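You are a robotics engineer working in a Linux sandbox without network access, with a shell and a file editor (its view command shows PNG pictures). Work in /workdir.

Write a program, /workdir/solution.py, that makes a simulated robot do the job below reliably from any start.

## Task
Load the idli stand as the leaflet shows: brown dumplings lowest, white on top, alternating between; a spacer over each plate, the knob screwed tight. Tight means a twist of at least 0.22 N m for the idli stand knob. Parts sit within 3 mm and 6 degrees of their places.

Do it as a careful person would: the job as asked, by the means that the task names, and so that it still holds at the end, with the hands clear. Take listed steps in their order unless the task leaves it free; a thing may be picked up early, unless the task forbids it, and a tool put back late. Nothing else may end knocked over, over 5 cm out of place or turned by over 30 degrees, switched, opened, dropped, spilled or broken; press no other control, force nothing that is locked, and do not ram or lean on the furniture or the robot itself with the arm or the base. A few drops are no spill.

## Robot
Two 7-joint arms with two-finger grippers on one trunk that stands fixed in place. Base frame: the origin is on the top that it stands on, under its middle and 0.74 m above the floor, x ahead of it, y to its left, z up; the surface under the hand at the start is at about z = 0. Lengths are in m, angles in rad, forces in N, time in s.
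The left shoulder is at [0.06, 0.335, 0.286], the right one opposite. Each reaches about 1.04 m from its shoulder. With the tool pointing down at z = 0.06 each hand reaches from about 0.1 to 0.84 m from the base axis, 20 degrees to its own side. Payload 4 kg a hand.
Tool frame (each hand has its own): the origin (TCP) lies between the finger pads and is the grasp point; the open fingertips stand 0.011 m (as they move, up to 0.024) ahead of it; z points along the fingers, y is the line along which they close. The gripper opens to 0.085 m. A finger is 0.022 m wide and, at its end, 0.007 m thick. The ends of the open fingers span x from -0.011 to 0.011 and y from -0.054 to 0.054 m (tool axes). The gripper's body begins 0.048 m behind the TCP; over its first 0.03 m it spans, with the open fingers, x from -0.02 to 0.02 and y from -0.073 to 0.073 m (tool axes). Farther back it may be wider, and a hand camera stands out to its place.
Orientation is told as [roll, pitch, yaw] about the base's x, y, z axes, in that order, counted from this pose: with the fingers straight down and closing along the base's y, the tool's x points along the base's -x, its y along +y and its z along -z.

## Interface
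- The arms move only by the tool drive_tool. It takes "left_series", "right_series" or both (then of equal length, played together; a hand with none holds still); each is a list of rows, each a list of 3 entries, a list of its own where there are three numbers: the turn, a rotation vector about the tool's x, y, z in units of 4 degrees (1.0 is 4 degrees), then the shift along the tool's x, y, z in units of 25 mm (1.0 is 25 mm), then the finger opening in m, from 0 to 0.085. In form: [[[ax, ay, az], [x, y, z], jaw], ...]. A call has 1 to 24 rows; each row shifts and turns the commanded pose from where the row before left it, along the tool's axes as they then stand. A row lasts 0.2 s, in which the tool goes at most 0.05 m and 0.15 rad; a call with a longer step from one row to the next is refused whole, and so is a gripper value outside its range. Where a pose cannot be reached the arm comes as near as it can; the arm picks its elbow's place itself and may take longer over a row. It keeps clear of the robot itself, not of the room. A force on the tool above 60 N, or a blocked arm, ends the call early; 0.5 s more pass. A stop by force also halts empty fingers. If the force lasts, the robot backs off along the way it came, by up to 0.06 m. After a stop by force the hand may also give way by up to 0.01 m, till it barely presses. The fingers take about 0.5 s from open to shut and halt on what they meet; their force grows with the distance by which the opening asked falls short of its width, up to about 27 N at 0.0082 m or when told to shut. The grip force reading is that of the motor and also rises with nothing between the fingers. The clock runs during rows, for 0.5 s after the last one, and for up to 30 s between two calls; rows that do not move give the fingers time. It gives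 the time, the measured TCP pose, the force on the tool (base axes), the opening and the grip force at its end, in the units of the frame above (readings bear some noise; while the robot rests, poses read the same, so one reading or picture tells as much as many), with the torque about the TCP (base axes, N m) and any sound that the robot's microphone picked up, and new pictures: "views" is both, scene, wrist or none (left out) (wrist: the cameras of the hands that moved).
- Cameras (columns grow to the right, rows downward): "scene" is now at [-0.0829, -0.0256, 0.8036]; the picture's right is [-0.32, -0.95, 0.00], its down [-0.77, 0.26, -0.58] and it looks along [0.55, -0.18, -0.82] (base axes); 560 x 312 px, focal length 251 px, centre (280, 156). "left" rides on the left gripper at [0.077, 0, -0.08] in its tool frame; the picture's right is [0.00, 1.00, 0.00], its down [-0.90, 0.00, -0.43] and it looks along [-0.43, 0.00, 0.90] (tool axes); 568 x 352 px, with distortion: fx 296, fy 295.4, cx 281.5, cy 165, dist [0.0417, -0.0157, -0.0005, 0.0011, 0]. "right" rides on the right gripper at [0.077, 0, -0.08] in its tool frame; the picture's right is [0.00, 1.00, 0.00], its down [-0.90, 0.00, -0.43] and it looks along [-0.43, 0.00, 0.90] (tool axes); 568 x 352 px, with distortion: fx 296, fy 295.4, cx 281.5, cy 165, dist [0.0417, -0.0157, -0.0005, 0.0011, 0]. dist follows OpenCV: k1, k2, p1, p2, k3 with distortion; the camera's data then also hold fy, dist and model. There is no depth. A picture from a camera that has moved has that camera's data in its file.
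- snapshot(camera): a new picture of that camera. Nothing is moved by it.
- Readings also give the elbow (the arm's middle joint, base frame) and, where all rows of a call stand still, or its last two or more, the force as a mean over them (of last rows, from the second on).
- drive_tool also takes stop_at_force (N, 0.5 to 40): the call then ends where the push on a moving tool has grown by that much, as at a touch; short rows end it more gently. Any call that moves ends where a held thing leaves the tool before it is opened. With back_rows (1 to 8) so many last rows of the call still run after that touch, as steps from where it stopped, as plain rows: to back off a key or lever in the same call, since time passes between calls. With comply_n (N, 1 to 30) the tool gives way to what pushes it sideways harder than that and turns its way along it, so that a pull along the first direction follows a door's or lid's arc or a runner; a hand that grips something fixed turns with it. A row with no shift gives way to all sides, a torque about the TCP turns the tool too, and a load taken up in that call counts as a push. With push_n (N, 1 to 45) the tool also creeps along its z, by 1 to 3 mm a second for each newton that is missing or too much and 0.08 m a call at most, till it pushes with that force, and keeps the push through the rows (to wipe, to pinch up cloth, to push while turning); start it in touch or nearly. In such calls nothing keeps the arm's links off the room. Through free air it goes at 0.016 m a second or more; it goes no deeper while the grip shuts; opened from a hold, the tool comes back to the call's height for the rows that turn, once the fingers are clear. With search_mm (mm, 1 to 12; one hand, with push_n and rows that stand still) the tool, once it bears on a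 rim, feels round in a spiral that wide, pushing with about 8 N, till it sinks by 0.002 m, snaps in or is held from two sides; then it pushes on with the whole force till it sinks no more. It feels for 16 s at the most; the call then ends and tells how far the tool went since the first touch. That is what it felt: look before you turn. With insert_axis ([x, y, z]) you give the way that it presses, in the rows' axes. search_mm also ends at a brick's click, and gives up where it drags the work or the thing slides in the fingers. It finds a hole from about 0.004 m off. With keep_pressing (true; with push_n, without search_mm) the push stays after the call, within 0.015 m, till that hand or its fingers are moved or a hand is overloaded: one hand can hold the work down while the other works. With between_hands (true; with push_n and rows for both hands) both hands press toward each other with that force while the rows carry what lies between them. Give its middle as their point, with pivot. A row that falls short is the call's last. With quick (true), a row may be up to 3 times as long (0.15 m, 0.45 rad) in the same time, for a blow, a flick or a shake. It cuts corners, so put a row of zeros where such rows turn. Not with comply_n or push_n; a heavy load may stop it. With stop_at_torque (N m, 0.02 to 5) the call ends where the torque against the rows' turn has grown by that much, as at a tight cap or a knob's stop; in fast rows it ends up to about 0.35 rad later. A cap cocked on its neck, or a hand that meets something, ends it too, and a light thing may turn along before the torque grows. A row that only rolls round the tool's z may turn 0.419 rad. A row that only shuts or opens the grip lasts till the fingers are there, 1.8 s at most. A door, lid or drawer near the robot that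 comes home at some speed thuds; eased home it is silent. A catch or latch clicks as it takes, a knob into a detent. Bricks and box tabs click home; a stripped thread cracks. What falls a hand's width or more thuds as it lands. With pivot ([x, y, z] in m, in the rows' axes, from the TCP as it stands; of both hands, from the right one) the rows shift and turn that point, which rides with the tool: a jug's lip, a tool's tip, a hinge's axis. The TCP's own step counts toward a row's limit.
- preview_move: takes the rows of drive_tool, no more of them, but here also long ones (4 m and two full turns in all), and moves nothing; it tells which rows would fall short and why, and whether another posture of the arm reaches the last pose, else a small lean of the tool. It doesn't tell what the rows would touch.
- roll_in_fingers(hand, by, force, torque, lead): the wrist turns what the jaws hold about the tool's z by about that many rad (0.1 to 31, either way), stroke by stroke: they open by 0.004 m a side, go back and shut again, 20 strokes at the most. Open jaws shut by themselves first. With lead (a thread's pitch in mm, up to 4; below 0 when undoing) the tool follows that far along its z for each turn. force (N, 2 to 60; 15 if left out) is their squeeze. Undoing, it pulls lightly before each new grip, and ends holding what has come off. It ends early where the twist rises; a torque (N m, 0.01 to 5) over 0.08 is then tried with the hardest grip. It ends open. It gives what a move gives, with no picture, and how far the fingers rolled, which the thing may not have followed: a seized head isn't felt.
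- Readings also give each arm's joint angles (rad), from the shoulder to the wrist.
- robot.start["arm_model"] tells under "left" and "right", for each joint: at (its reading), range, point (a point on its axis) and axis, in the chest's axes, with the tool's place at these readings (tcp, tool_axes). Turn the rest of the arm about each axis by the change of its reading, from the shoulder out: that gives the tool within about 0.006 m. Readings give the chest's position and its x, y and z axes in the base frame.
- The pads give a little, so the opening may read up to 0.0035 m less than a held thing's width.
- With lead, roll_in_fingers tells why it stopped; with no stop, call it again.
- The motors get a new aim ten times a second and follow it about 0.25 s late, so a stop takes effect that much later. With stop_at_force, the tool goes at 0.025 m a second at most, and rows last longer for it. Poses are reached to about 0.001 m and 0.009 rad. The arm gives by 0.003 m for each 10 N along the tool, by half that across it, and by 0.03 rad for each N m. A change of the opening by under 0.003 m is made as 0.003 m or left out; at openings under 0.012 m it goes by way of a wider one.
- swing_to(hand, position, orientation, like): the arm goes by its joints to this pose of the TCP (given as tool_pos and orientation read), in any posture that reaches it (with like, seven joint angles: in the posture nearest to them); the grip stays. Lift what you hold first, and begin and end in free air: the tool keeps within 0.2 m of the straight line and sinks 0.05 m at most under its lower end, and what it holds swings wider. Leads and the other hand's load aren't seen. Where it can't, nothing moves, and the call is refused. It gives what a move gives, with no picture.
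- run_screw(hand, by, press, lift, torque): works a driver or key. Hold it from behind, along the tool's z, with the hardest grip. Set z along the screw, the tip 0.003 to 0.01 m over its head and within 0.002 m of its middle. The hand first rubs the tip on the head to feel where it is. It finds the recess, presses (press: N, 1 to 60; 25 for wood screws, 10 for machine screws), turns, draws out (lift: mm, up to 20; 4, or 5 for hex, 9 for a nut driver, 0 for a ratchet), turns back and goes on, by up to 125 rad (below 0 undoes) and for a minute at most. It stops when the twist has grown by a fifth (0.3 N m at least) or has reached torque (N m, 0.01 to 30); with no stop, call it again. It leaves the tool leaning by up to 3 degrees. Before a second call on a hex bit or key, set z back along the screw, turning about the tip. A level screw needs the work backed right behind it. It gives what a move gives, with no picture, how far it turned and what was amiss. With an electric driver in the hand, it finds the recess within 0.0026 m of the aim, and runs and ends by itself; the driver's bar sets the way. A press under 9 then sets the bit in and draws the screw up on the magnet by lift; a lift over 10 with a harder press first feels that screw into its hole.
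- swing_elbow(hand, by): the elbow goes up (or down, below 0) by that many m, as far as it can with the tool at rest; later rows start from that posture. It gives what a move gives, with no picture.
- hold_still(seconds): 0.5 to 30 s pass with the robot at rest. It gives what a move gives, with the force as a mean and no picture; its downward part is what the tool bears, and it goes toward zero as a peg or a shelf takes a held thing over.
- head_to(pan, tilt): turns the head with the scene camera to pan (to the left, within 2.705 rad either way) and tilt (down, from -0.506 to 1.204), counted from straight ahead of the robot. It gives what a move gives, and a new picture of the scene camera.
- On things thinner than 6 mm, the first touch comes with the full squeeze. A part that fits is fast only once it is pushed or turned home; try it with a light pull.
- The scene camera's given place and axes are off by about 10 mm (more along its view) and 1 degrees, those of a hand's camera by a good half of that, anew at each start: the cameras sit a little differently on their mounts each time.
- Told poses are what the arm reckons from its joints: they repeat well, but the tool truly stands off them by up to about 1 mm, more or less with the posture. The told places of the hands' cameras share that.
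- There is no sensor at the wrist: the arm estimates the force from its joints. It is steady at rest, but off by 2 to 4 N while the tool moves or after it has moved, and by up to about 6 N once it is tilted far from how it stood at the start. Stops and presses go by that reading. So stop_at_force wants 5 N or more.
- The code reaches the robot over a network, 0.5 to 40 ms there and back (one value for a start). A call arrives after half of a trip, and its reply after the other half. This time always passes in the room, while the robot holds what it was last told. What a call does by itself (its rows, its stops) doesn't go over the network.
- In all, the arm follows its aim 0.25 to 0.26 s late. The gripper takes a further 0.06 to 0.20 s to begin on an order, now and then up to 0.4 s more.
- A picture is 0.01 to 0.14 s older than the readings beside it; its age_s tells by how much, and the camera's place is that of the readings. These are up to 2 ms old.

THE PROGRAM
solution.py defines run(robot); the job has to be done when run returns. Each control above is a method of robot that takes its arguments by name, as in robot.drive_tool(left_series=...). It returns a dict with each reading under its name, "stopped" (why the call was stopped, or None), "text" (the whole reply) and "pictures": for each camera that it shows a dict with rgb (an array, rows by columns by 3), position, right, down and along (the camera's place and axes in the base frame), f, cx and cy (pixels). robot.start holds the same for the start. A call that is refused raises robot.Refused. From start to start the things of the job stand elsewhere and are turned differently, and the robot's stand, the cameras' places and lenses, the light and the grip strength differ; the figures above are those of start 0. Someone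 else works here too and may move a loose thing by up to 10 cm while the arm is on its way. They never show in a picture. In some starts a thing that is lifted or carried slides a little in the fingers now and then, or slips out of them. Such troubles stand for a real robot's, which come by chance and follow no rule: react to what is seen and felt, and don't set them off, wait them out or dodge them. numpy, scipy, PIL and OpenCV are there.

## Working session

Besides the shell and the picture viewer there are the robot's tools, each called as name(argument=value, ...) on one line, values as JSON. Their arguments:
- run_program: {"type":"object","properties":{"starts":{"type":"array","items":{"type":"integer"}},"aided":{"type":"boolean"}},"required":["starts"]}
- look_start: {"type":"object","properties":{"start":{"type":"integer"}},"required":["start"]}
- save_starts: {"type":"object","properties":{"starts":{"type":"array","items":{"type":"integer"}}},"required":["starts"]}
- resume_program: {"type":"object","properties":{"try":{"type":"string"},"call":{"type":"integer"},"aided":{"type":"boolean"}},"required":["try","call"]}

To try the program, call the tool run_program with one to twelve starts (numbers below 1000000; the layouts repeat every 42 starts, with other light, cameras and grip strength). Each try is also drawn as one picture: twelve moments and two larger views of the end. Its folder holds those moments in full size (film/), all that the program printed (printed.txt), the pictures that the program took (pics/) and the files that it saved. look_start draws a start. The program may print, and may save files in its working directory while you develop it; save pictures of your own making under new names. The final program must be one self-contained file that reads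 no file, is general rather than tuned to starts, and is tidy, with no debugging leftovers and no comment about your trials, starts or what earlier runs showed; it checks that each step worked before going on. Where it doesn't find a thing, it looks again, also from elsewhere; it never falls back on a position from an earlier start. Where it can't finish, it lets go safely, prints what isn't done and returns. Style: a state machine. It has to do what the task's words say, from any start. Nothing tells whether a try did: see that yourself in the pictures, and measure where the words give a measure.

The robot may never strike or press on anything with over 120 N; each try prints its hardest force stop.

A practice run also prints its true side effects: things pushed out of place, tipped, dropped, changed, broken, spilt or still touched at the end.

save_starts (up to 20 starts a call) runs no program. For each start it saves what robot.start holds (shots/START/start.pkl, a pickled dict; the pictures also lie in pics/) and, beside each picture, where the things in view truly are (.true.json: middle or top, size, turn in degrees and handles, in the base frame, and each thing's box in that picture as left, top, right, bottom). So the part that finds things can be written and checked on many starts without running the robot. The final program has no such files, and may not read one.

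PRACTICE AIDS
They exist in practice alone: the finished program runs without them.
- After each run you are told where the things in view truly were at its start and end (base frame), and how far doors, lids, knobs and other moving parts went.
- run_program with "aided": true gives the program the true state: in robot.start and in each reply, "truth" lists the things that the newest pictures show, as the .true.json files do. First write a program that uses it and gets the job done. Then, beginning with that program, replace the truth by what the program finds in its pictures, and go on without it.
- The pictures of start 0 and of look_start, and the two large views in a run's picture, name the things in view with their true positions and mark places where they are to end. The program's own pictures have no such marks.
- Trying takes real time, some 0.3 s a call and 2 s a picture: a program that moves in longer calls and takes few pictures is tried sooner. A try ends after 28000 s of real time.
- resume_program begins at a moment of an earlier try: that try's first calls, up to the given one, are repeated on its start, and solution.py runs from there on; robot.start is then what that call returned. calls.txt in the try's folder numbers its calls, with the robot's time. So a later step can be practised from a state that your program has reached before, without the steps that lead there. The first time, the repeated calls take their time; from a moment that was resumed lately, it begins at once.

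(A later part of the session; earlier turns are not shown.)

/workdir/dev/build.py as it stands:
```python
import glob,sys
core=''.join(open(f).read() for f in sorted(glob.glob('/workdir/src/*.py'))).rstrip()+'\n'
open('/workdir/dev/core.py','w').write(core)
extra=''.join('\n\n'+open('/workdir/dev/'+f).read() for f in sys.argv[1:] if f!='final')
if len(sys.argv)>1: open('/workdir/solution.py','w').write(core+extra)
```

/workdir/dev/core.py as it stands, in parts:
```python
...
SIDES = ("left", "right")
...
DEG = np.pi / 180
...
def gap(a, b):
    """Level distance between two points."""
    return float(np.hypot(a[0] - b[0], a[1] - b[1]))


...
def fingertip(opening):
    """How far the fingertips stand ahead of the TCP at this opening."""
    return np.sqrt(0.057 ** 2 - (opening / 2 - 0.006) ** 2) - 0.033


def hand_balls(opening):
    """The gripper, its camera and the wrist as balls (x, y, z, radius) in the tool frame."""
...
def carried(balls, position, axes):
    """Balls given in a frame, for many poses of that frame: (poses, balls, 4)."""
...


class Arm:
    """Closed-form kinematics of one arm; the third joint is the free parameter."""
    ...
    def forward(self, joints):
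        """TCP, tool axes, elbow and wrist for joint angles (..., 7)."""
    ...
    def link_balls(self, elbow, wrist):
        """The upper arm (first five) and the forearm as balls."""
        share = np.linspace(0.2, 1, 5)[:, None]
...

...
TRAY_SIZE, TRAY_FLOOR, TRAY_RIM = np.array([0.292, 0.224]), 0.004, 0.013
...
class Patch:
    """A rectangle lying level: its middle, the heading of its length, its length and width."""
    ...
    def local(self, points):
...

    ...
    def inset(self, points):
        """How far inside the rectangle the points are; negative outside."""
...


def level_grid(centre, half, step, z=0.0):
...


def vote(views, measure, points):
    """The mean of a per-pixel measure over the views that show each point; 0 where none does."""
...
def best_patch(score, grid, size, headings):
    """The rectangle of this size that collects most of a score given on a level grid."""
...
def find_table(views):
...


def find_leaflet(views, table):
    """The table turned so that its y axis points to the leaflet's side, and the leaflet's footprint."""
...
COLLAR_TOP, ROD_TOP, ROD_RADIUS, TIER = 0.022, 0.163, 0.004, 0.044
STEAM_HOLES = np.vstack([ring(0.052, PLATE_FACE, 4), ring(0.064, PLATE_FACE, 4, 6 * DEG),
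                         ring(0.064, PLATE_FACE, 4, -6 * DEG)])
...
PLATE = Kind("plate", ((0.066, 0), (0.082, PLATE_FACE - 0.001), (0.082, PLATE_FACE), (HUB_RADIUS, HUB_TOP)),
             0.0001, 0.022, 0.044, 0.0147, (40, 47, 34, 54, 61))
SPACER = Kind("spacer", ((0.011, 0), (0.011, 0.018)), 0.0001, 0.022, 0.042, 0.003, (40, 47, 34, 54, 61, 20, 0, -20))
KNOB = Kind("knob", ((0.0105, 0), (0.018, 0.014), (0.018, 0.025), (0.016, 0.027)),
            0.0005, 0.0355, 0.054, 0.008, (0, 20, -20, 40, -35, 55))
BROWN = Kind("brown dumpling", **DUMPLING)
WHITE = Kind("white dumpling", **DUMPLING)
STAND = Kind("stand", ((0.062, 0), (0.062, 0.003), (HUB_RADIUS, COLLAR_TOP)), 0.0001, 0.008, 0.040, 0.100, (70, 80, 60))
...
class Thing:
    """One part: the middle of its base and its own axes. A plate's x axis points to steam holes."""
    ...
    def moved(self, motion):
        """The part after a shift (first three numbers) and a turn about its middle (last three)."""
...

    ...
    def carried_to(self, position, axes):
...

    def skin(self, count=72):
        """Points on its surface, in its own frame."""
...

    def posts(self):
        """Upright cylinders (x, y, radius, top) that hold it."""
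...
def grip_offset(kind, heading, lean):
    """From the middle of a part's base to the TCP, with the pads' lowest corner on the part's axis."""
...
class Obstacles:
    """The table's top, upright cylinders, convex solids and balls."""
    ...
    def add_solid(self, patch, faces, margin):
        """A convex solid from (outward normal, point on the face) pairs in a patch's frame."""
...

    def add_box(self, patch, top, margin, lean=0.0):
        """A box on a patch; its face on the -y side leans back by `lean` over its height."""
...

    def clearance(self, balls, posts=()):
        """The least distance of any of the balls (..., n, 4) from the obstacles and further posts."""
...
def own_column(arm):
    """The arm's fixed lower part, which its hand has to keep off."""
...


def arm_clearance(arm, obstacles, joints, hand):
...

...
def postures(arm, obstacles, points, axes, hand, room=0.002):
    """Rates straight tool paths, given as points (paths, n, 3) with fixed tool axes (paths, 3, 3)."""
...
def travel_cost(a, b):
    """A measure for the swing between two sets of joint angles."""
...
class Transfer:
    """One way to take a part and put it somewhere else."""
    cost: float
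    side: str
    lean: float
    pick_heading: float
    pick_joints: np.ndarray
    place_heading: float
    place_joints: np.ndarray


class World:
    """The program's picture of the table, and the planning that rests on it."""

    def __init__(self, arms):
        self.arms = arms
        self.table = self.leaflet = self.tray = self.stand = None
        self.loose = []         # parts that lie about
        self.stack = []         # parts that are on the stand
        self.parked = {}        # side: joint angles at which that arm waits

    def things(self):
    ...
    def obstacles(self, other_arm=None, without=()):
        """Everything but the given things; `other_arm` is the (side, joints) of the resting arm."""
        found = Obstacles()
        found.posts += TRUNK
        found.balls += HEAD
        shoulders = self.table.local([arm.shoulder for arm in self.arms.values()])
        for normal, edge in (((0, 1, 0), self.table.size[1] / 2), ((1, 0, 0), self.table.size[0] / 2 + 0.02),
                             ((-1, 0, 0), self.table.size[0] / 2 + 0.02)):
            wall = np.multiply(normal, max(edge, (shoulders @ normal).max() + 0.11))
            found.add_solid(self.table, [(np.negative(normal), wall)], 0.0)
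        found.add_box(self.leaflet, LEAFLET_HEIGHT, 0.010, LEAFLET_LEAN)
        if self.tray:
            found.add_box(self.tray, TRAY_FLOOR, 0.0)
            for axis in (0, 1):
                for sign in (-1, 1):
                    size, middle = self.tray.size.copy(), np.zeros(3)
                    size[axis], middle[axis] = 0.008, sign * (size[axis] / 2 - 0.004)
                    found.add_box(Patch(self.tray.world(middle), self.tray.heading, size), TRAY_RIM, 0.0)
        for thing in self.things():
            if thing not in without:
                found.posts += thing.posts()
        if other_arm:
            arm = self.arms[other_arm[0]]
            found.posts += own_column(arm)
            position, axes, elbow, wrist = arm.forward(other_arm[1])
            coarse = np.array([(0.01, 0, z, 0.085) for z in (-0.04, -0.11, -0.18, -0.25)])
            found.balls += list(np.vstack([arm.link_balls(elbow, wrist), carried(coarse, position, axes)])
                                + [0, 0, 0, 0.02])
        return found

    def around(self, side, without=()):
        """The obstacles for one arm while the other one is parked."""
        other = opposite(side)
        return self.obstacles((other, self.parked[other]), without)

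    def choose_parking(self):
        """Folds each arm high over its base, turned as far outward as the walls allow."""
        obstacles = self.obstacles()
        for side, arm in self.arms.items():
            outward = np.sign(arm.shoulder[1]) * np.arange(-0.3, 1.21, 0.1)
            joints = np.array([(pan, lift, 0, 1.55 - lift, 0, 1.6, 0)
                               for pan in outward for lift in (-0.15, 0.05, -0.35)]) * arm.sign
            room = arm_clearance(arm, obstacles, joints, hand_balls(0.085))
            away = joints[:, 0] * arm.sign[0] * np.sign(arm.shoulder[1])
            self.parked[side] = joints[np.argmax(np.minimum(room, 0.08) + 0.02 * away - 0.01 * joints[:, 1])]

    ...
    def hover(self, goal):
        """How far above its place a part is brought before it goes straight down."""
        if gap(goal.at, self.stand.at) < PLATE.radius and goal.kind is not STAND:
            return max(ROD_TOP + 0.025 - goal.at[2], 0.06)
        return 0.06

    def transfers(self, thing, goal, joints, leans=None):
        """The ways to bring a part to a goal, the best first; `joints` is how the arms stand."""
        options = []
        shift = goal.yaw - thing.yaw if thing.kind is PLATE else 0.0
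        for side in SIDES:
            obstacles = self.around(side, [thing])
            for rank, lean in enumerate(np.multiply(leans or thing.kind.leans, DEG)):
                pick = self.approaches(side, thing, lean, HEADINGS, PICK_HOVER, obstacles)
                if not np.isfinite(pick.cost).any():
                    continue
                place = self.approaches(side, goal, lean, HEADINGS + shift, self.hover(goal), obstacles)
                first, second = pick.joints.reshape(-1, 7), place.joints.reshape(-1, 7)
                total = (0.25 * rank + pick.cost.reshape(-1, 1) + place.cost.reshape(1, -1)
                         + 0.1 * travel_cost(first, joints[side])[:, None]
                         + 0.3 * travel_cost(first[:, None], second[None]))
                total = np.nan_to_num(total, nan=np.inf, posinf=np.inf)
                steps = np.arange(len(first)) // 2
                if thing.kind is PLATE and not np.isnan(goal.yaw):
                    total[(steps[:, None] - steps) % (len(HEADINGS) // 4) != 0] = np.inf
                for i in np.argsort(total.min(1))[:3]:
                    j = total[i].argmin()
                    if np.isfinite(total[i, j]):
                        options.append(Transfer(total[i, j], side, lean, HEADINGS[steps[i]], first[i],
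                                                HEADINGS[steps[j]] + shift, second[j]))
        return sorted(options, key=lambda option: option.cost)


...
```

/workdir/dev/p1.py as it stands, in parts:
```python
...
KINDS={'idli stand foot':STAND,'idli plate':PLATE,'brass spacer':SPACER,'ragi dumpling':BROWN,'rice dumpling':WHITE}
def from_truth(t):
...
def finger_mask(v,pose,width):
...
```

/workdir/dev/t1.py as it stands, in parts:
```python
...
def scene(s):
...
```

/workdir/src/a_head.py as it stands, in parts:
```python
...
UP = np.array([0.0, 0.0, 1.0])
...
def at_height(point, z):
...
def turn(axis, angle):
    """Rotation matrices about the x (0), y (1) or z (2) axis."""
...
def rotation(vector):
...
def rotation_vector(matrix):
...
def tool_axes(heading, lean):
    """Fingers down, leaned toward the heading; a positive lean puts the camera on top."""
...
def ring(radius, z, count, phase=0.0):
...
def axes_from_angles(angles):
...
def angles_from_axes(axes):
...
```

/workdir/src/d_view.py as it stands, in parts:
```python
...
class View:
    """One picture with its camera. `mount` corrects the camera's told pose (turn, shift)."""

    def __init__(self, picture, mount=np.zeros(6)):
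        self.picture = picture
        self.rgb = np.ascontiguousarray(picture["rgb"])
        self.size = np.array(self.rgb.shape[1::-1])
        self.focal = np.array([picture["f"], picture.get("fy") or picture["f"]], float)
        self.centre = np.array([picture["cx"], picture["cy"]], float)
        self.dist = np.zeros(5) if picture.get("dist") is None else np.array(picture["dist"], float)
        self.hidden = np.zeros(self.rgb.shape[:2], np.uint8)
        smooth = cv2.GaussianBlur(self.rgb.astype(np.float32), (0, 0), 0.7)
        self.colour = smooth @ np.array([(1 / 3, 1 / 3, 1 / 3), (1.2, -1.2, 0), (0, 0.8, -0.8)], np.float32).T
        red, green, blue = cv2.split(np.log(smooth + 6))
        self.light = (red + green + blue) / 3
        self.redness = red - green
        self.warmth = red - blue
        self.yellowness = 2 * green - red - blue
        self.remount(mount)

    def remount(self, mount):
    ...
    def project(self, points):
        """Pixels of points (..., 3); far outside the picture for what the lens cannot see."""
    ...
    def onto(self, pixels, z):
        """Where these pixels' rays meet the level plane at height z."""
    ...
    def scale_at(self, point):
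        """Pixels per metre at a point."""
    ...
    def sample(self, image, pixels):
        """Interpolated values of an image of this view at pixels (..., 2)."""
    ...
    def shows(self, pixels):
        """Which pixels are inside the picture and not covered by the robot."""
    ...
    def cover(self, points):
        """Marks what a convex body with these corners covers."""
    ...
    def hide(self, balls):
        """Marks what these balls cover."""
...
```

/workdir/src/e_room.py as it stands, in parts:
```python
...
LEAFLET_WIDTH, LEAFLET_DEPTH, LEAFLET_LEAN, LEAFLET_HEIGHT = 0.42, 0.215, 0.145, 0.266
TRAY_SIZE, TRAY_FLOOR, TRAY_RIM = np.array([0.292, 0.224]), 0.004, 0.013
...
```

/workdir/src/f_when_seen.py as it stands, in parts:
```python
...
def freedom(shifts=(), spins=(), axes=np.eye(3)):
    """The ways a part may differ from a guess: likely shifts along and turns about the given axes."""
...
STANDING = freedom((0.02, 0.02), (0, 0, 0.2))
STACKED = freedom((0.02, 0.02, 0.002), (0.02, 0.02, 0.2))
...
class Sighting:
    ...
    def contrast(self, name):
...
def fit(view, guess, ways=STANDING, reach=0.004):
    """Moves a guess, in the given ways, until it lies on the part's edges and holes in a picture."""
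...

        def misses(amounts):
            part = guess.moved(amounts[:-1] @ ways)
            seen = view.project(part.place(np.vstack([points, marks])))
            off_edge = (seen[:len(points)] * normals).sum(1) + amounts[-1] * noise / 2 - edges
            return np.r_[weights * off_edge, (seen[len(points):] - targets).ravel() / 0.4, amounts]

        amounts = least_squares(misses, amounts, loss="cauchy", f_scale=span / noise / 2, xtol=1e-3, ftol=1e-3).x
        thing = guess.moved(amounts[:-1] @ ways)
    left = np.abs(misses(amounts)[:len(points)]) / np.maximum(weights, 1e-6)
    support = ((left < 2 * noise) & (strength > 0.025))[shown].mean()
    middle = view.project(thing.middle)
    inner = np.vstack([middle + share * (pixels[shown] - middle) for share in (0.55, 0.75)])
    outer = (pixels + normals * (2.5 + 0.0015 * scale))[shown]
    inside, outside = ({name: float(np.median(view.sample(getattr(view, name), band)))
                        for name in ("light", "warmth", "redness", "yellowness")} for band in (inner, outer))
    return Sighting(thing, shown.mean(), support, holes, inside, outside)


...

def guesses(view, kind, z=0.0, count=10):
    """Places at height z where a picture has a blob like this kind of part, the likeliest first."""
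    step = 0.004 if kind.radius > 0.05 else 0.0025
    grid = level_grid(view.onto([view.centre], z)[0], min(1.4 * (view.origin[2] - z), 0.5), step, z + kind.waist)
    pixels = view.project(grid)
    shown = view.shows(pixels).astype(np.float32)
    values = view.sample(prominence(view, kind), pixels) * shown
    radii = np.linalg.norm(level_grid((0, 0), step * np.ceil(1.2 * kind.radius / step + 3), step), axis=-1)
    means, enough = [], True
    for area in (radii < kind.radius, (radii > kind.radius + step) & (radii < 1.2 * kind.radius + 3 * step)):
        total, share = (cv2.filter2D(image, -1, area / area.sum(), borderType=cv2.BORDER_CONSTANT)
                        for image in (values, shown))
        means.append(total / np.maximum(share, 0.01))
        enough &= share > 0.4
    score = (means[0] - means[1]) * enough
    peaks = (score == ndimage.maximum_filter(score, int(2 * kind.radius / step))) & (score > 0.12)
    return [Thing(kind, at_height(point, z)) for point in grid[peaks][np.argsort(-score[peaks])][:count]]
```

View /tmp/m.png

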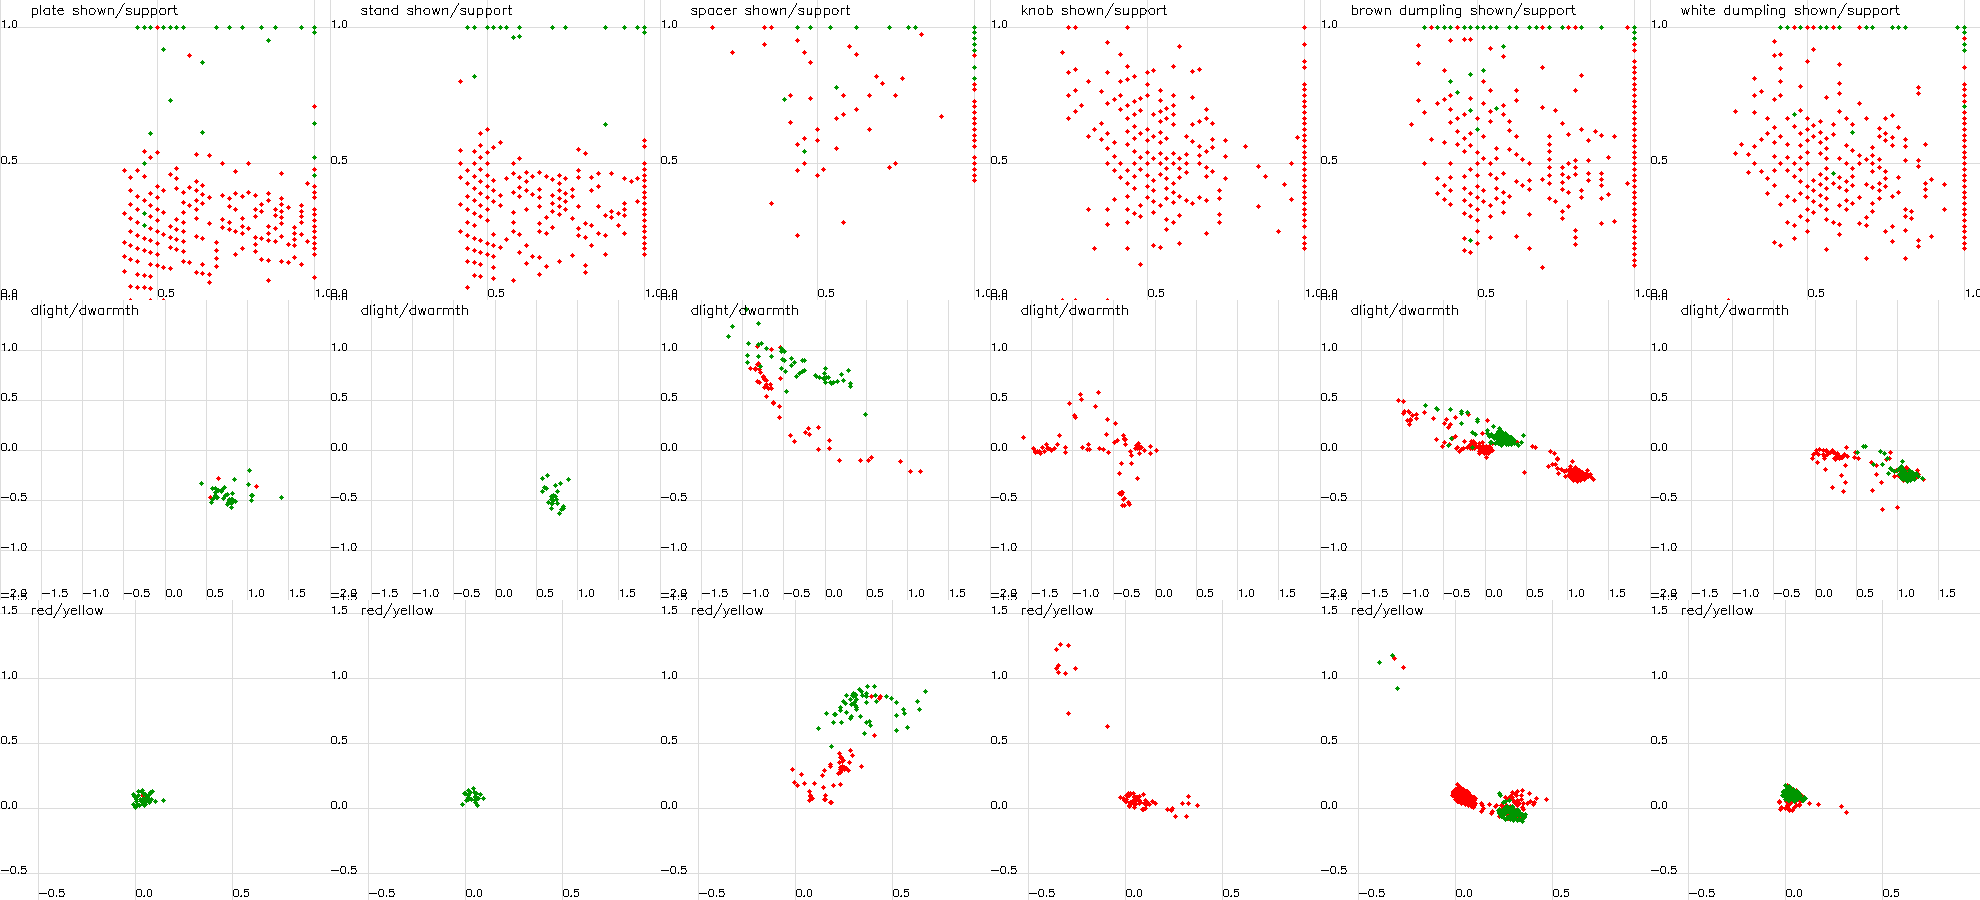

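```bash
cd /workdir/dev; cat > lay.py <<'E'
import json,pickle,numpy as np
from core import *
from p1 import KINDS,from_truth
from t1 import scene
def layout(s):
    th={}
    for c in ('scene','left','right'):
        for t in json.load(open(f'/workdir/shots/{s}/pics/000_{c}.true.json'))['things']:
            if t['name'] in KINDS: th[(t['name'],tuple(t['centre']))]=t
    return [from_truth(t) for t in th.values()]
def world(s):
    st,v=scene(s)
    W=World({h:Arm(st,h) for h in SIDES})
    T=find_table([v]); W.table,W.leaflet=find_leaflet([v],T)
    if s==23:
        W.table=Patch(T.centre,np.pi,T.size); W.leaflet=Patch(W.table.world([0.05,0.322,0]),np.pi,W.leaflet.size)
    g=level_grid((0.3,0),0.8,0.005,0.004)
    W.tray=best_patch(vote([v],leafiness,g)+0.5,g,TRAY_SIZE-0.02,np.arange(0,180,2)*DEG)[1]; W.tray.size=TRAY_SIZE
    L=layout(s); W.stand=[t for t in L if t.kind is STAND][0]; W.loose=[t for t in L if t.kind is not STAND]
    W.choose_parking()
    return st,W
if __name__=='__main__':
    P=[]
    for s in range(30):
        st,W=world(s); S=W.stand.at
        P+=[W.table.local(t.at) for t in W.things()]
        print(s,'stand',S[:2],'tab',W.table.local(S)[:2].round(2),'hd %4.0f'%(W.table.heading/DEG),'sp',sorted(round(gap(t.at,S),3) for t in W.loose if t.kind is SPACER),'pl',round(min(gap(t.at,S) for t in W.loose if t.kind is PLATE),3),'tray',round(-W.tray.inset(S),3),'leaf',round(-W.leaflet.inset(S),3),'minleaf',round(min(-W.leaflet.inset(t.at)-t.kind.radius for t in W.things()),3),'hz',st['left_tool_pos'][2],st['right_tool_pos'][2])
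    P=np.array(P); print(P.min(0),P.max(0))
E
python3 lay.py
```

```text
0 stand [ 0.545 -0.067] tab [ 0.01 -0.03] hd  180 sp [0.217, 0.273, 0.305] pl 0.239 tray 0.119 leaf 0.233 minleaf 0.054 hz 0.2663 0.249
1 stand [0.226 0.198] tab [-0.01 -0.09] hd  270 sp [0.161, 0.2, 0.26] pl 0.181 tray 0.116 leaf 0.314 minleaf 0.038 hz 0.2531 0.2782
2 stand [0.357 0.129] tab [0.04 0.01] hd  270 sp [0.128, 0.148, 0.221] pl 0.231 tray 0.109 leaf 0.213 minleaf 0.018 hz 0.3273 0.2444
3 stand [0.271 0.196] tab [ 0.   -0.04] hd  270 sp [] pl 0.209 tray 0.157 leaf 0.254 minleaf 0.023 hz 0.2678 0.3415
4 stand [0.51  0.181] tab [ 0.03 -0.24] hd  180 sp [0.142, 0.204, 0.266] pl 0.285 tray 0.14 leaf 0.456 minleaf 0.058 hz 0.3105 0.2837
5 stand [ 0.345 -0.219] tab [0.02 0.04] hd  270 sp [0.127, 0.14, 0.177] pl 0.203 tray 0.125 leaf 0.17 minleaf 0.034 hz 0.2981 0.3176
6 stand [0.311 0.17 ] tab [0.03 0.  ] hd  270 sp [0.252] pl 0.195 tray 0.109 leaf 0.229 minleaf 0.038 hz 0.2972 0.3345
7 stand [0.357 0.189] tab [0.   0.05] hd  270 sp [0.235, 0.247, 0.368] pl 0.201 tray 0.146 leaf 0.158 minleaf 0.013 hz 0.2478 0.2763
8 stand [0.308 0.186] tab [ 0.01 -0.  ] hd  270 sp [0.16] pl 0.225 tray 0.135 leaf 0.227 minleaf 0.032 hz 0.2716 0.348
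9 stand [0.332 0.128] tab [ 0.02 -0.04] hd  270 sp [0.096, 0.124, 0.139] pl 0.215 tray 0.124 leaf 0.248 minleaf 0.061 hz 0.3419 0.322
10 stand [0.695 0.035] tab [-0.17 -0.08] hd  180 sp [0.13, 0.396, 0.407] pl 0.198 tray 0.289 leaf 0.295 minleaf 0.018 hz 0.3417 0.3495
11 stand [ 0.309 -0.259] tab [-0.   -0.02] hd  270 sp [0.163] pl 0.206 tray 0.169 leaf 0.236 minleaf 0.006 hz 0.2572 0.3147
12 stand [ 0.315 -0.267] tab [ 0.01 -0.05] hd  270 sp [0.108, 0.152, 0.209] pl 0.239 tray 0.14 leaf 0.26 minleaf 0.013 hz 0.2863 0.2788
13 stand [0.328 0.146] tab [-0.   -0.01] hd  272 sp [0.12, 0.127, 0.13] pl 0.224 tray 0.139 leaf 0.218 minleaf 0.027 hz 0.2557 0.2875
14 stand [0.353 0.234] tab [ 0.03 -0.01] hd  270 sp [0.106, 0.198, 0.32] pl 0.21 tray 0.098 leaf 0.227 minleaf 0.041 hz 0.2827 0.3409
15 stand [0.351 0.132] tab [ 0.04 -0.02] hd  270 sp [0.167, 0.258, 0.277] pl 0.204 tray 0.126 leaf 0.219 minleaf 0.018 hz 0.2723 0.2966
16 stand [ 0.537 -0.035] tab [ 0.   -0.02] hd  182 sp [0.125, 0.178, 0.39] pl 0.219 tray 0.144 leaf 0.226 minleaf 0.004 hz 0.3117 0.2804
17 stand [ 0.357 -0.162] tab [ 0.04 -0.01] hd  270 sp [0.108, 0.134, 0.175] pl 0.213 tray 0.124 leaf 0.218 minleaf 0.032 hz 0.2651 0.312
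18 stand [0.333 0.131] tab [ 0.01 -0.01] hd  270 sp [0.128, 0.147, 0.36] pl 0.24 tray 0.132 leaf 0.212 minleaf 0.061 hz 0.2767 0.3176
19 stand [0.267 0.178] tab [ 0.01 -0.03] hd  270 sp [0.184, 0.185] pl 0.227 tray 0.149 leaf 0.263 minleaf 0.017 hz 0.3053 0.297
20 stand [0.326 0.129] tab [0.03 0.01] hd  224 sp [0.113, 0.187] pl 0.219 tray 0.134 leaf 0.207 minleaf 0.001 hz 0.2574 0.2548
21 stand [0.427 0.143] tab [-0.02  0.07] hd  268 sp [0.122, 0.136, 0.429] pl 0.189 tray 0.112 leaf 0.152 minleaf 0.053 hz 0.2756 0.2761
22 stand [0.441 0.159] tab [ 0.15 -0.2 ] hd  180 sp [0.156, 0.202, 0.229] pl 0.318 tray 0.121 leaf 0.414 minleaf 0.027 hz 0.3294 0.2515
23 stand [ 0.548 -0.04 ] tab [ 0.01 -0.05] hd  180 sp [0.149, 0.159, 0.278] pl 0.213 tray 0.139 leaf 0.265 minleaf 0.093 hz 0.3345 0.3418
24 stand [0.4   0.243] tab [0.04 0.04] hd  270 sp [0.144, 0.215, 0.274] pl 0.2 tray 0.099 leaf 0.185 minleaf 0.033 hz 0.3183 0.2528
25 stand [0.358 0.119] tab [0.03 0.02] hd  270 sp [0.123, 0.129] pl 0.239 tray 0.109 leaf 0.212 minleaf 0.018 hz 0.2561 0.3099
26 stand [ 0.538 -0.128] tab [0.03 0.09] hd  180 sp [0.218, 0.315, 0.354] pl 0.209 tray 0.129 leaf 0.117 minleaf 0.01 hz 0.2659 0.3465
27 stand [ 0.413 -0.044] tab [ 0.02 -0.04] hd  358 sp [0.144, 0.177, 0.195] pl 0.224 tray 0.111 leaf 0.253 minleaf 0.017 hz 0.3338 0.3152
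28 stand [0.335 0.148] tab [-0.   -0.01] hd  225 sp [0.131, 0.184, 0.257] pl 0.204 tray 0.127 leaf 0.219 minleaf 0.063 hz 0.2499 0.3147
29 stand [ 0.539 -0.101] tab [-0.    0.03] hd  178 sp [0.107, 0.274] pl 0.214 tray 0.121 leaf 0.158 minleaf 0.008 hz 0.2691 0.3125
[-0.487 -0.315  0.   ] [0.447     0.1778875 0.0045   ]
```

```bash
cd /workdir; python3 - <<'E'
p='/workdir/src/f_when_seen.py'; s=open(p).read()
s=s.rstrip()+'''


def has_colours(kind, redness, yellowness):
    if kind is SPACER:
        return redness > 0 and yellowness > 0.4
    if kind is BROWN:
        return redness > 0.16 and yellowness < 0.2
    return -0.15 < redness < 0.18 and abs(yellowness) < 0.35


def recognised(sighting):
    """Whether a fit has the outline and the colours of its kind, and stands out as that kind does."""
    if sighting is None:
        return False
    kind = sighting.thing.kind
    if kind is PLATE and len(sighting.holes) >= 6 and sighting.support > 0.5:
        return True
    lighter, warmer = sighting.contrast("light"), sighting.contrast("warmth")
    stands_out = {WHITE: lighter > 0.3, KNOB: lighter < -0.1 and lighter + warmer < -0.4,
                  PLATE: warmer < -0.12, STAND: warmer < -0.12}.get(kind, True)
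    return (sighting.shown > 0.45 and sighting.support > 0.8 and stands_out
            and has_colours(kind, sighting.inside["redness"], sighting.inside["yellowness"]))


def spot(view, kind, floor):
    """The parts of one kind in a picture; floor(point) is the height that a part there stands on."""
    found = []
    for pixel in blobs(view, kind, floor(None)):
        z = floor(view.onto([pixel], floor(None) + kind.waist)[0])
        sighting = fit(view, Thing(kind, at_height(view.onto([pixel], z + kind.waist)[0], z)), reach=0.005)
        if recognised(sighting) and all(gap(sighting.thing.at, other.thing.at) > kind.radius for other in found):
            found.append(sighting)
    return found


def calibrate(views, sightings):
    """A hand camera's mount, and the scatter in pixels, from its pictures of one plate at rest."""
    ways = freedom((0.01, 0.01, 0.0007), (0.003, 0.003, 0.1))
    spread = np.repeat([0.02, 0.01], 3)
    plate = sightings[0].thing

    def misses(amounts):
        part, off = plate.moved(amounts[6:] @ ways), []
        for view, sighting in zip(views, sightings):
            view.remount(amounts[:6] * spread)
            off.append(view.project(part.place(STEAM_HOLES[list(sighting.holes)])) - list(sighting.holes.values()))
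        return np.r_[np.vstack(off).ravel() / 0.5, amounts]

    amounts = np.zeros(6 + len(ways))
    for loss in ("soft_l1", "cauchy"):
        amounts = least_squares(misses, amounts, loss=loss, f_scale=2.0).x
    return amounts[:6] * spread, 0.5 * np.percentile(np.abs(misses(amounts)[:-len(amounts)]), 80)

'''
s=s.replace('''def guesses(view, kind, z=0.0, count=10):
    """Places at height z where a picture has a blob like this kind of part, the likeliest first."""''','''def blobs(view, kind, z):
    """Pixels where a picture has a blob like this kind of part standing at height z, the likeliest first."""''')
s=s.replace('''    return [Thing(kind, at_height(point, z)) for point in grid[peaks][np.argsort(-score[peaks])][:count]]
''','''    middles = pixels[peaks][np.argsort(-score[peaks])]
    patches = middles[:, None] + ring(0.55 * kind.radius * view.focal[0] / (view.origin[2] - z), 0, 12)[:, :2]
    return [middle for middle, patch in zip(middles, patches) if has_colours(
        kind, *(np.median(view.sample(image, patch)) for image in (view.redness, view.yellowness)))][:9]
''')
s=s.replace('''        thing = guess.moved(amounts[:-1] @ ways)
    left = np.abs(misses(amounts)[:len(points)]) / np.maximum(weights, 1e-6)
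    support = ((left < 2 * noise) & (strength > 0.025))[shown].mean()
''','''        thing = guess.moved(amounts[:-1] @ ways)
        left = np.abs(misses(amounts)[:len(points)]) / np.maximum(weights, 1e-6)
        support = ((left < max(span / 1.5, 2 * noise)) & (strength > 0.025))[shown].mean()
        if support < 0.4:
            return None
''')
open(p,'w').write(s)

p='/workdir/src/e_room.py'; s=open(p).read()
s=s.rstrip()+'''


def refine_leaflet(views, leaflet):
    """Moves the leaflet's footprint until the sheet's lower edges lie where wood turns to paper."""
    half, foot = LEAFLET_WIDTH / 2, -LEAFLET_DEPTH / 2
    edges = [((x, foot, 0), (0, 1, 0)) for x in np.linspace(-half, half, 20)]
    edges += [((side * half, foot + LEAFLET_LEAN * s, LEAFLET_HEIGHT * s), (-side, 0, 0))
              for side in (-1, 1) for s in np.linspace(0.03, 0.3, 5)]
    points, inward = np.array(edges, float).swapaxes(0, 1)
    shifts = level_grid((0, 0), 0.036, 0.003).reshape(-1, 1, 3)
    best = (6.0, leaflet)
    for heading in leaflet.heading + np.arange(-3, 3.1) * DEG:
        turned = Patch(leaflet.centre, heading, leaflet.size)
        steps = np.zeros((len(shifts), len(points)))
        for view in views:
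            paper, wood = (view.project(turned.world(shifts + points + side * inward)) for side in (0.003, -0.003))
            step = view.sample(view.light - view.warmth, paper) - view.sample(view.light - view.warmth, wood)
            steps += np.clip(step, 0, 1.2) * view.shows(paper) * view.shows(wood)
        scores = steps.sum(1)
        if scores.max() > best[0]:
            best = (scores.max(), Patch(turned.world(shifts[scores.argmax(), 0]), heading, leaflet.size))
    return best[1]


def find_tray(views, around, half, step):
    grid = level_grid(around, half, step, TRAY_FLOOR)
    leaf = best_patch(vote(views, leafiness, grid), grid, TRAY_SIZE - 0.02, np.arange(0, 180, 2) * DEG)[1]
    return Patch(leaf.centre, leaf.heading, TRAY_SIZE)

'''
open(p,'w').write(s)
E
cat > src/h_world.py <<'E'

# ---------------------------------------------------------------- what stands where

HEADINGS = np.arange(36) * 10 * DEG
TRUNK = [(0.0, 0.0, 0.065, 0.03), (0.0, 0.0, 0.060, 0.72), (0.03, 0.0, 0.045, 0.35)]
HEAD = [(-0.05, 0.0, 0.80, 0.13)]
CAMERA = np.array([0.077, 0.0, -0.08])
SIGHT = 21 * DEG            # from the tool's z to the line of sight that the fingers hide least
SUPPLY = {PLATE: 3, SPACER: 3, KNOB: 1, BROWN: 6, WHITE: 6}


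def opposite(side):
    return SIDES[1 - SIDES.index(side)]


@dataclass
class Transfer:
    """One way to take a part and put it somewhere else."""
    cost: float
    side: str
    lean: float
    part: Thing
    goal: Thing
    pick_heading: float
    pick_joints: np.ndarray
    place_joints: np.ndarray


class World:
    """The program's picture of the table, and the planning that rests on it."""

    def __init__(self, arms):
        self.arms = arms
        self.table = self.leaflet = self.tray = self.stand = None
        self.loose = []         # parts that lie about
        self.stack = []         # parts that are on the stand
        self.parked = {}        # side: joint angles at which that arm waits

    def things(self):
        return self.loose + self.stack + ([self.stand] if self.stand else [])

    def top(self):
        """The highest plate on the stand, or the bare stand."""
        return ([self.stand] + [part for part in self.stack if part.kind is PLATE])[-1]

    def lacking(self, kind):
        return SUPPLY[kind] - sum(part.kind is kind for part in self.loose + self.stack)

    def on_stand(self, part):
        return part.kind is not STAND and part.at[2] > 0.015 and gap(part.at, self.stand.at) < PLATE.radius

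    def floor(self, point):
        """The height of what a loose part would stand on at a point."""
        return TRAY_FLOOR if point is not None and self.tray and self.tray.inset(point) > 0 else 0.0

    # ------------------------------------------------------------ keeping up to date

    def follow_stand(self, view):
        """Finds the stand or its top plate in a picture and moves the stack along; returns the sighting."""
        top = self.top()
        if top is None:
            sighting = next((s for s in spot(view, STAND, lambda _: 0.0) if self.table.inset(s.thing.at) > 0), None)
            self.stand = sighting and sighting.thing
            return sighting
        ways = STACKED if top.kind is PLATE else STANDING
        sighting = fit(view, top, ways, reach=0.007)
        if not recognised(sighting):
            others = [s.thing.at for s in spot(view, top.kind, lambda _: top.at[2]) if gap(s.thing.at, top.at) < 0.13]
            sighting = fit(view, Thing(top.kind, others[0], top.axes), ways) if others else None
        if not recognised(sighting):
            return None
        if view.trusted and sighting.shown > 0.5 or gap(sighting.thing.at, top.at) > 0.012:
            spin = turn(2, sighting.thing.yaw - top.yaw if len(sighting.holes) >= 4 else 0.0)
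            old, new = at_height(top.at, 0), at_height(sighting.thing.at, 0)
            for part in self.stack + [self.stand]:
                part.at, part.axes = new + spin @ (part.at - old), spin @ part.axes
        return sighting

    def observe(self, view):
        """Brings everything up to date with a picture taken by an empty hand; returns the parts seen."""
        x, y = self.leaflet.size / 2 + 0.004
        view.cover(self.leaflet.world([(a, b, z) for a in np.linspace(-x, x, 9) for b, z in (
            (-y, 0), (y, 0), (LEAFLET_LEAN / 2 - y, LEAFLET_HEIGHT / 2), (LEAFLET_LEAN - y, LEAFLET_HEIGHT))]))
        self.follow_stand(view)
        if self.stand:
            for part in self.stack + [self.stand]:
                view.cover(part.place(part.skin(24)))
            cover_rod(view, self.stand)
        seen = []
        for kind, count in SUPPLY.items():
            if sum(part.kind is kind for part in self.stack) == count:
                continue
            found = [s for s in spot(view, kind, self.floor) if self.table.inset(s.thing.at) > 0]
            for part in [part for part in self.loose if part.kind is kind and not self.on_stand(part)]:
                match = next((s for s in found if gap(s.thing.at, part.at) < 0.02), None)
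                if match:
                    found.remove(match)
                    if view.trusted and match.shown > 0.55 or gap(match.thing.at, part.at) > 0.012:
                        part.at, part.axes = match.thing.at, match.thing.axes
                    seen.append(part)
                elif plainly_shows(view, part):
                    self.loose.remove(part)
            seen += [s.thing for s in found]
            self.loose += [s.thing for s in found]
        return seen

    # ------------------------------------------------------------ obstacles

    def obstacles(self, other_arm=None, without=()):
        """Everything but the given things; `other_arm` is the (side, joints) of the resting arm."""
        found = Obstacles()
        found.posts += TRUNK
        found.balls += HEAD
        shoulders = self.table.local([arm.shoulder for arm in self.arms.values()])
        for normal, edge in (((0, 1, 0), self.table.size[1] / 2 - 0.01), ((1, 0, 0), self.table.size[0] / 2 + 0.02),
                             ((-1, 0, 0), self.table.size[0] / 2 + 0.02)):
            wall = np.multiply(normal, max(edge, (shoulders @ normal).max() + 0.11))
            found.add_solid(self.table, [(np.negative(normal), wall)], 0.0)
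        found.add_box(self.leaflet, LEAFLET_HEIGHT, 0.006 if self.stand else 0.025, LEAFLET_LEAN)
        if self.stand is None:
            found.add_box(self.table, ROD_TOP, 0.0)
        if self.tray:
            found.add_box(self.tray, TRAY_FLOOR, 0.0)
            for axis in (0, 1):
                for sign in (-1, 1):
                    size, middle = self.tray.size.copy(), np.zeros(3)
                    size[axis], middle[axis] = 0.008, sign * (size[axis] / 2 - 0.004)
                    found.add_box(Patch(self.tray.world(middle), self.tray.heading, size), TRAY_RIM, 0.0)
        for thing in self.things():
            if thing not in without:
                found.posts += thing.posts()
        if other_arm:
            arm = self.arms[other_arm[0]]
            found.posts += own_column(arm)
            position, axes, elbow, wrist = arm.forward(other_arm[1])
            coarse = np.array([(0.01, 0, z, 0.085) for z in (-0.04, -0.11, -0.18, -0.25)])
            found.balls += list(np.vstack([arm.link_balls(elbow, wrist), carried(coarse, position, axes)])
                                + [0, 0, 0, 0.02])
        return found

    def around(self, side, without=()):
        """The obstacles for one arm while the other one is parked."""
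        other = opposite(side)
        return self.obstacles((other, self.parked[other]), without)

    def choose_parking(self):
        """Folds each arm high over its base, turned as far outward as the walls allow."""
        obstacles = self.obstacles()
        for side, arm in self.arms.items():
            outward = np.sign(arm.shoulder[1]) * np.arange(-0.3, 1.21, 0.1)
            joints = np.array([(pan, lift, 0, 1.55 - lift, 0, 1.6, 0)
                               for pan in outward for lift in (-0.15, 0.05, -0.35)]) * arm.sign
            room = arm_clearance(arm, obstacles, joints, hand_balls(0.085))
            away = joints[:, 0] * arm.sign[0] * np.sign(arm.shoulder[1])
            self.parked[side] = joints[np.argmax(np.minimum(room, 0.08) + 0.02 * away - 0.01 * joints[:, 1])]

    def free_spots(self, part):
        """Places on the table with room round them for this part, the nearest first."""
        points = level_grid(part.at, 0.48, 0.03).reshape(-1, 3)
        radius = part.kind.radius + 0.05
        obstacles = self.obstacles(without=[part])
        obstacles.posts += [post for arm in self.arms.values() for post in own_column(arm)]
        obstacles.posts.append((*self.stand.at[:2], PLATE.radius + 0.06, ROD_TOP))
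        rims = points[:, None] + np.vstack([ring(radius - 0.01, 0.012, 16), ring(radius / 2, 0.012, 8)])
        free = obstacles.clearance(np.concatenate([rims, np.full(rims.shape[:2] + (1,), 0.01)], -1)) > 0
        points = points[free & (self.table.inset(points) > radius + 0.03)]
        return points[np.argsort(np.linalg.norm(points - part.at, axis=1))]

    # ------------------------------------------------------------ planning

    def viewpoints(self, side, point, distance, slants):
        """(cost, joints) of the postures from which a hand's camera looks down on a point."""
        options, obstacles = [], self.around(side)
        for slant in np.multiply(slants, DEG):
            axes = tool_axes(HEADINGS, slant + SIGHT)
            positions = point - axes @ (CAMERA + distance * np.array([-np.sin(SIGHT), 0, np.cos(SIGHT)]))
            rated = postures(self.arms[side], obstacles, positions[:, None], axes, hand_balls(0.085), room=0.025)
            options += [(cost + 2 * abs(slant), joints) for cost, joints
                        in zip(rated.cost.ravel(), rated.joints.reshape(-1, 7)) if np.isfinite(cost)]
        return options

    def hover(self, part):
        """How far above its place a part is brought before it goes straight down."""
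        return max(ROD_TOP + 0.025 - part.at[2], 0.07) if self.on_stand(part) else 0.09

    def approaches(self, side, part, lean, headings, obstacles):
        """Rates the straight ways down to the grip on a part."""
        grips = part.at + grip_offset(part.kind, headings, lean)
        rises = np.linspace(0, self.hover(part), 5)[:, None] * UP
        return postures(self.arms[side], obstacles, grips[:, None] + rises, tool_axes(headings, lean),
                        hand_balls(part.kind.clear))

    def keyed(self, goal):
        """Whether it matters how the part is turned at this goal."""
        return goal.kind is PLATE and self.on_stand(goal) and goal.at[2] > COLLAR_TOP + TIER / 2

    def transfers(self, part, goal, joints):
        """The ways to bring a part to a goal, the best first; `joints` is how the arms stand."""
        options = []
        shift = goal.yaw - part.yaw if self.keyed(goal) else 0.0
        leans = (0,) if part.kind is KNOB and self.on_stand(goal) else part.kind.leans
        for side in SIDES:
            obstacles = self.around(side, [part])
            for rank, lean in enumerate(np.multiply(leans, DEG)):
                if options and 0.25 * rank > min(option.cost for option in options):
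                    break
                pick = self.approaches(side, part, lean, HEADINGS, obstacles)
                if not np.isfinite(pick.cost).any():
                    continue
                place = self.approaches(side, goal, lean, HEADINGS + shift, obstacles)
                first, second = pick.joints.reshape(-1, 7), place.joints.reshape(-1, 7)
                total = (0.25 * rank + pick.cost.reshape(-1, 1) + place.cost.reshape(1, -1)
                         + 0.1 * travel_cost(first, joints[side])[:, None]
                         + 0.3 * travel_cost(first[:, None], second[None]))
                total = np.nan_to_num(total, nan=np.inf, posinf=np.inf)
                steps = np.arange(len(first)) // 2
                if self.keyed(goal):
                    total[(steps[:, None] - steps) % (len(HEADINGS) // 4) != 0] = np.inf
                for i in np.argsort(total.min(1))[:3]:
                    j = total[i].argmin()
                    if np.isfinite(total[i, j]):
                        options.append(Transfer(total[i, j], side, lean, part, goal,
                                                HEADINGS[steps[i]], first[i], second[j]))
        return sorted(options, key=lambda option: option.cost)


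def cover_rod(view, stand):
    view.cover(stand.place(np.vstack([ring(ROD_RADIUS + 0.001, z, 12) for z in (COLLAR_TOP, ROD_TOP)])))


def plainly_shows(view, part):
    """Whether a picture would have to show the part if it were there."""
    return (view.scale_at(part.middle) > 650 and (view.origin - part.middle) @ UP > gap(view.origin, part.at)
            and view.shows(view.project(part.place(1.15 * part.skin(12)))).mean() > (0.7 if part.kind is PLATE else 0.9))

E
cat > src/k_rig.py <<'E'

# ---------------------------------------------------------------- moving and looking

ARM_GIVE = 0.0003           # m that the arm gives along the tool for each N


class Trouble(Exception):
    """A step did not go as planned; the state machine looks again and tries anew."""


def finger_hulls(opening):
    """Corner points, in the tool frame, of convex pieces that cover the fingers in a picture."""
    tip, half = fingertip(opening), opening / 2
    pad = [(x, half + y, tip - z) for x in (-0.0115, 0.0115) for y in (-0.0005, 0.008) for z in (-0.0005, 0.04)]
    link = [(x, y, z) for x in (-0.015, 0.015) for y, z in (
        (half + 0.002, tip - 0.022), (half + 0.016, tip - 0.018), (0.075, -0.055), (half + 0.002, -0.06))]
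    return [np.array(piece) * (1, side, 1) for piece in (pad, link) for side in (-1, 1)]


class Hand:
    """One arm with its gripper and camera."""

    def __init__(self, rig, side):
        self.rig, self.side = rig, side
        self.arm = Arm(rig.robot.start, side)
        self.mount = None       # the correction of the camera's told pose, once measured
        self.load = None        # the part that it holds, in the tool frame
        self.opening = 0.085
        self.aim = self.pose

    def reading(self, name):
        return np.array(self.rig.state[f"{self.side}_{name}"], float)

    @property
    def pose(self):
        return self.reading("tool_pos"), axes_from_angles(self.reading("orientation"))

    @property
    def joints(self):
        return self.reading("joint angles")

    @property
    def width(self):
        return float(self.reading("width"))

    @property
    def held(self):
        """The part that it holds, in the base frame."""
        return self.load.carried_to(*self.pose)

    def balls(self):
        return np.vstack([hand_balls(self.width)] + ([self.load.balls()] if self.load else []))

    def play(self, rows, **options):
        """Drives rows of (turn, shift) in tool axes; returns why they were stopped, or None."""
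        series = [[np.divide(spin, 4 * DEG).tolist(), np.divide(shift, 0.025).tolist(), self.opening]
                  for spin, shift in rows]
        stopped = None
        while series and not stopped:
            stopped = self.rig.call("drive_tool", **{f"{self.side}_series": series[:24]}, **options)["stopped"]
            series = series[24:]
        if stopped and self.load and "left the tool" in stopped:
            self.aim = self.pose
            raise Trouble(f"the {self.load.kind.name} slipped")
        return stopped

    def move(self, position, axes=None, step=0.025, **options):
        """Goes straight to a pose. Returns why the move was stopped, or None."""
        start, start_axes = self.aim
        axes = start_axes if axes is None else axes
        spin = rotation_vector(start_axes.T @ axes)
        count = max(1, int(np.ceil(max(np.linalg.norm(position - start) / step, np.linalg.norm(spin) / 0.1))))
        stopped = self.play([(spin / count, (position - start) / count @ start_axes @ rotation(spin * i / count))
                             for i in range(count)], **options)
        there = np.linalg.norm(self.pose[0] - position) < 0.004 and not stopped
        self.aim = (np.array(position), axes) if there else self.pose
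        return stopped

    def rise(self, height, **options):
        return self.move(self.aim[0] + height * UP, **options)

    def reach(self, target, axes=None, point=np.zeros(3), within=0.0006, **options):
        """Brings a point of the tool frame to a target, and corrects what the readings show to be left."""
        axes = self.aim[1] if axes is None else axes
        stopped = self.move(target - axes @ point, axes, **options)
        for _ in range(3):
            error = target - self.pose[0] - self.pose[1] @ point
            if stopped or np.linalg.norm(error) > 0.006:
                raise Trouble(f"the {self.side} hand did not get there ({stopped or 'it fell short'})")
            if np.abs(error).max() < within:
                break
            stopped = self.move(self.aim[0] + 0.8 * error)

    def grip(self, opening):
        self.opening = float(opening)
        self.play([(np.zeros(3), np.zeros(3))] * 2)

    def roll(self, angle, step=0.4, **options):
        """Turns about the tool's z. With push_n the push is built up first."""
        count = int(np.ceil(abs(angle) / step))
        still = [(np.zeros(3), np.zeros(3))] * (4 if "push_n" in options else 0)
        stopped = self.play(still + [(angle / count * UP, np.zeros(3)) for _ in range(count)], **options)
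        position, axes = self.pose
        self.aim = (position + ARM_GIVE * options["push_n"] * axes[:, 2] if still else self.aim[0]), axes
        return stopped

    def roll_left(self, direction):
        """How far the wrist can still roll that way (+1 or -1) about the tool's z."""
        ends = np.sort(self.arm.limits[6] * self.arm.sign[6] * direction)
        return ends[1] - 0.15 - self.joints[6] * self.arm.sign[6] * direction

    def press_down(self, force, **options):
        self.play([(np.zeros(3), np.zeros(3))] * 4, push_n=force, insert_axis=(-UP @ self.pose[1]).tolist(), **options)
        self.aim = self.pose[0] - ARM_GIVE * force * UP, self.aim[1]

    def swing(self, joints):
        position, axes = self.arm.forward(joints)[:2]
        reply = self.rig.call("swing_to", hand=self.side, position=position.tolist(),
                              orientation=angles_from_axes(axes).tolist(), like=joints.tolist())
        self.aim = position, axes
        if reply["stopped"] or np.linalg.norm(self.pose[0] - position) > 0.008:
            self.aim = self.pose
            raise Trouble(f"the {self.side} arm's swing was stopped ({reply['stopped']})")

    def look(self):
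        view = View(self.rig.robot.snapshot(camera=self.side)["pictures"][self.side], self.mount)
        return self.rig.masked(view, self)


class Rig:
    """The robot: its two hands, its head and its latest readings."""

    def __init__(self, robot):
        self.robot = robot
        self.state = robot.start
        self.hands = {side: Hand(self, side) for side in SIDES}

    def call(self, name, **arguments):
        try:
            self.state = getattr(self.robot, name)(**arguments)
        except self.robot.Refused as refusal:
            raise Trouble(f"{name} was refused ({refusal})") from None
        return self.state

    def masked(self, view, carrier=None):
        """Marks where the robot itself shows in a picture taken by a hand or by the head."""
        view.hide(np.array([(x, y, z, 0.7 * radius) for x, y, radius, top in TRUNK[1:]
                            for z in np.arange(0.02, top, 0.04)] + [(0, 0, 0.01, 0.06)]))
        for hand in self.hands.values():
            view.hide(np.array([(*hand.arm.shoulder[:2], z, 0.05) for z in np.arange(0.02, 0.32, 0.04)]))
            if hand is not carrier:
                view.hide(hand.arm.balls(hand.joints, hand_balls(hand.width)))
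        if carrier:
            position, axes = carrier.pose
            for piece in finger_hulls(carrier.width):
                view.cover(position + piece @ axes.T)
        return view

    def look_from_head(self, pan, tilt):
        return self.masked(View(self.call("head_to", pan=pan, tilt=tilt)["pictures"]["scene"]))

E
python3 - <<'E'
p='/workdir/src/d_view.py'; s=open(p).read()
s=s.replace("def __init__(self, picture, mount=np.zeros(6)):","def __init__(self, picture, mount=None):")
s=s.replace("        self.remount(mount)\n","        self.trusted = mount is not None\n        self.remount(mount if self.trusted else np.zeros(6))\n")
open(p,'w').write(s)
E
python3 dev/build.py; cd dev; cat > p3.py <<'E'
from p1 import *
def logged(run):
    P=pickle.load(open(f'../runs/{run}/pics.pkl','rb'))
    for n,e in P.items(): e['T']=[from_truth(t) for t in e['truth'] if t['name'] in KINDS]
    return P
def view_of(e,mount=None):
    v=View(e['pic'],mount); finger_mask(v,e['pose'],e['width']); return v
if __name__=='__main__':
    np.set_printoptions(precision=1,suppress=True,linewidth=150)
    P=logged('011_start22'); print({e['side'] for e in P.values()},[n for n,e in P.items() if e['side']=='left'])
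    for side in SIDES:
        V,S=[],[]
        for n,e in P.items():
            if e['side']==side and 38<=int(n[:3])<=67 and 'done' in n:
                t=max([t for t in e['T'] if t.kind is PLATE],key=lambda t:t.at[2]); t.at[2]=0.066; v=view_of(e)
                s=fit(v,t,STACKED,0.007); print(n,len(s.holes),round(s.support,2),(s.thing.at-t.at)*1e3,round((s.thing.yaw-t.yaw)/DEG,1),t.at*1e3,round(t.yaw/DEG))
                if not S: s.thing=t
                V.append(v); S.append(s)
        if len(S)>2:
            m,sc=calibrate(V,S); print(side,m[:3]/DEG,m[3:]*1e3,sc); pickle.dump(m,open(f'/tmp/mount_{side}.pkl','wb'))
E
python3 p3.py
```

```text
{'left', 'right'} ['022_pre_brown', '023_held_brown', '024_over_d', '025_low_d', '026_seat_d', '027_done_d']
038_done_plate 12 1.0 [-1.9  4.5 -4.1] -0.4 [441. 160.  66.] -135
043_done_space 12 1.0 [-1.4 -4.  -4.3] 0.5 [433. 168.  66.] -136
049_done_d 11 0.98 [-1.8 -4.  -4.7] 0.2 [433. 168.  66.] -134
055_done_d 8 1.0 [ 4.2 -3.8 -2.5] -0.3 [433. 168.  66.] -134
061_done_d 5 1.0 [ 2.5  6.9 -1.6] -0.2 [433. 167.  66.] -141
067_done_d 11 1.0 [-1.4  6.3 -2.9] -0.3 [434. 168.  66.] -134
right [ 0.6 -0.8  0.8] [ 7.1  3.6 -8.3] 2.0086516257589286
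```

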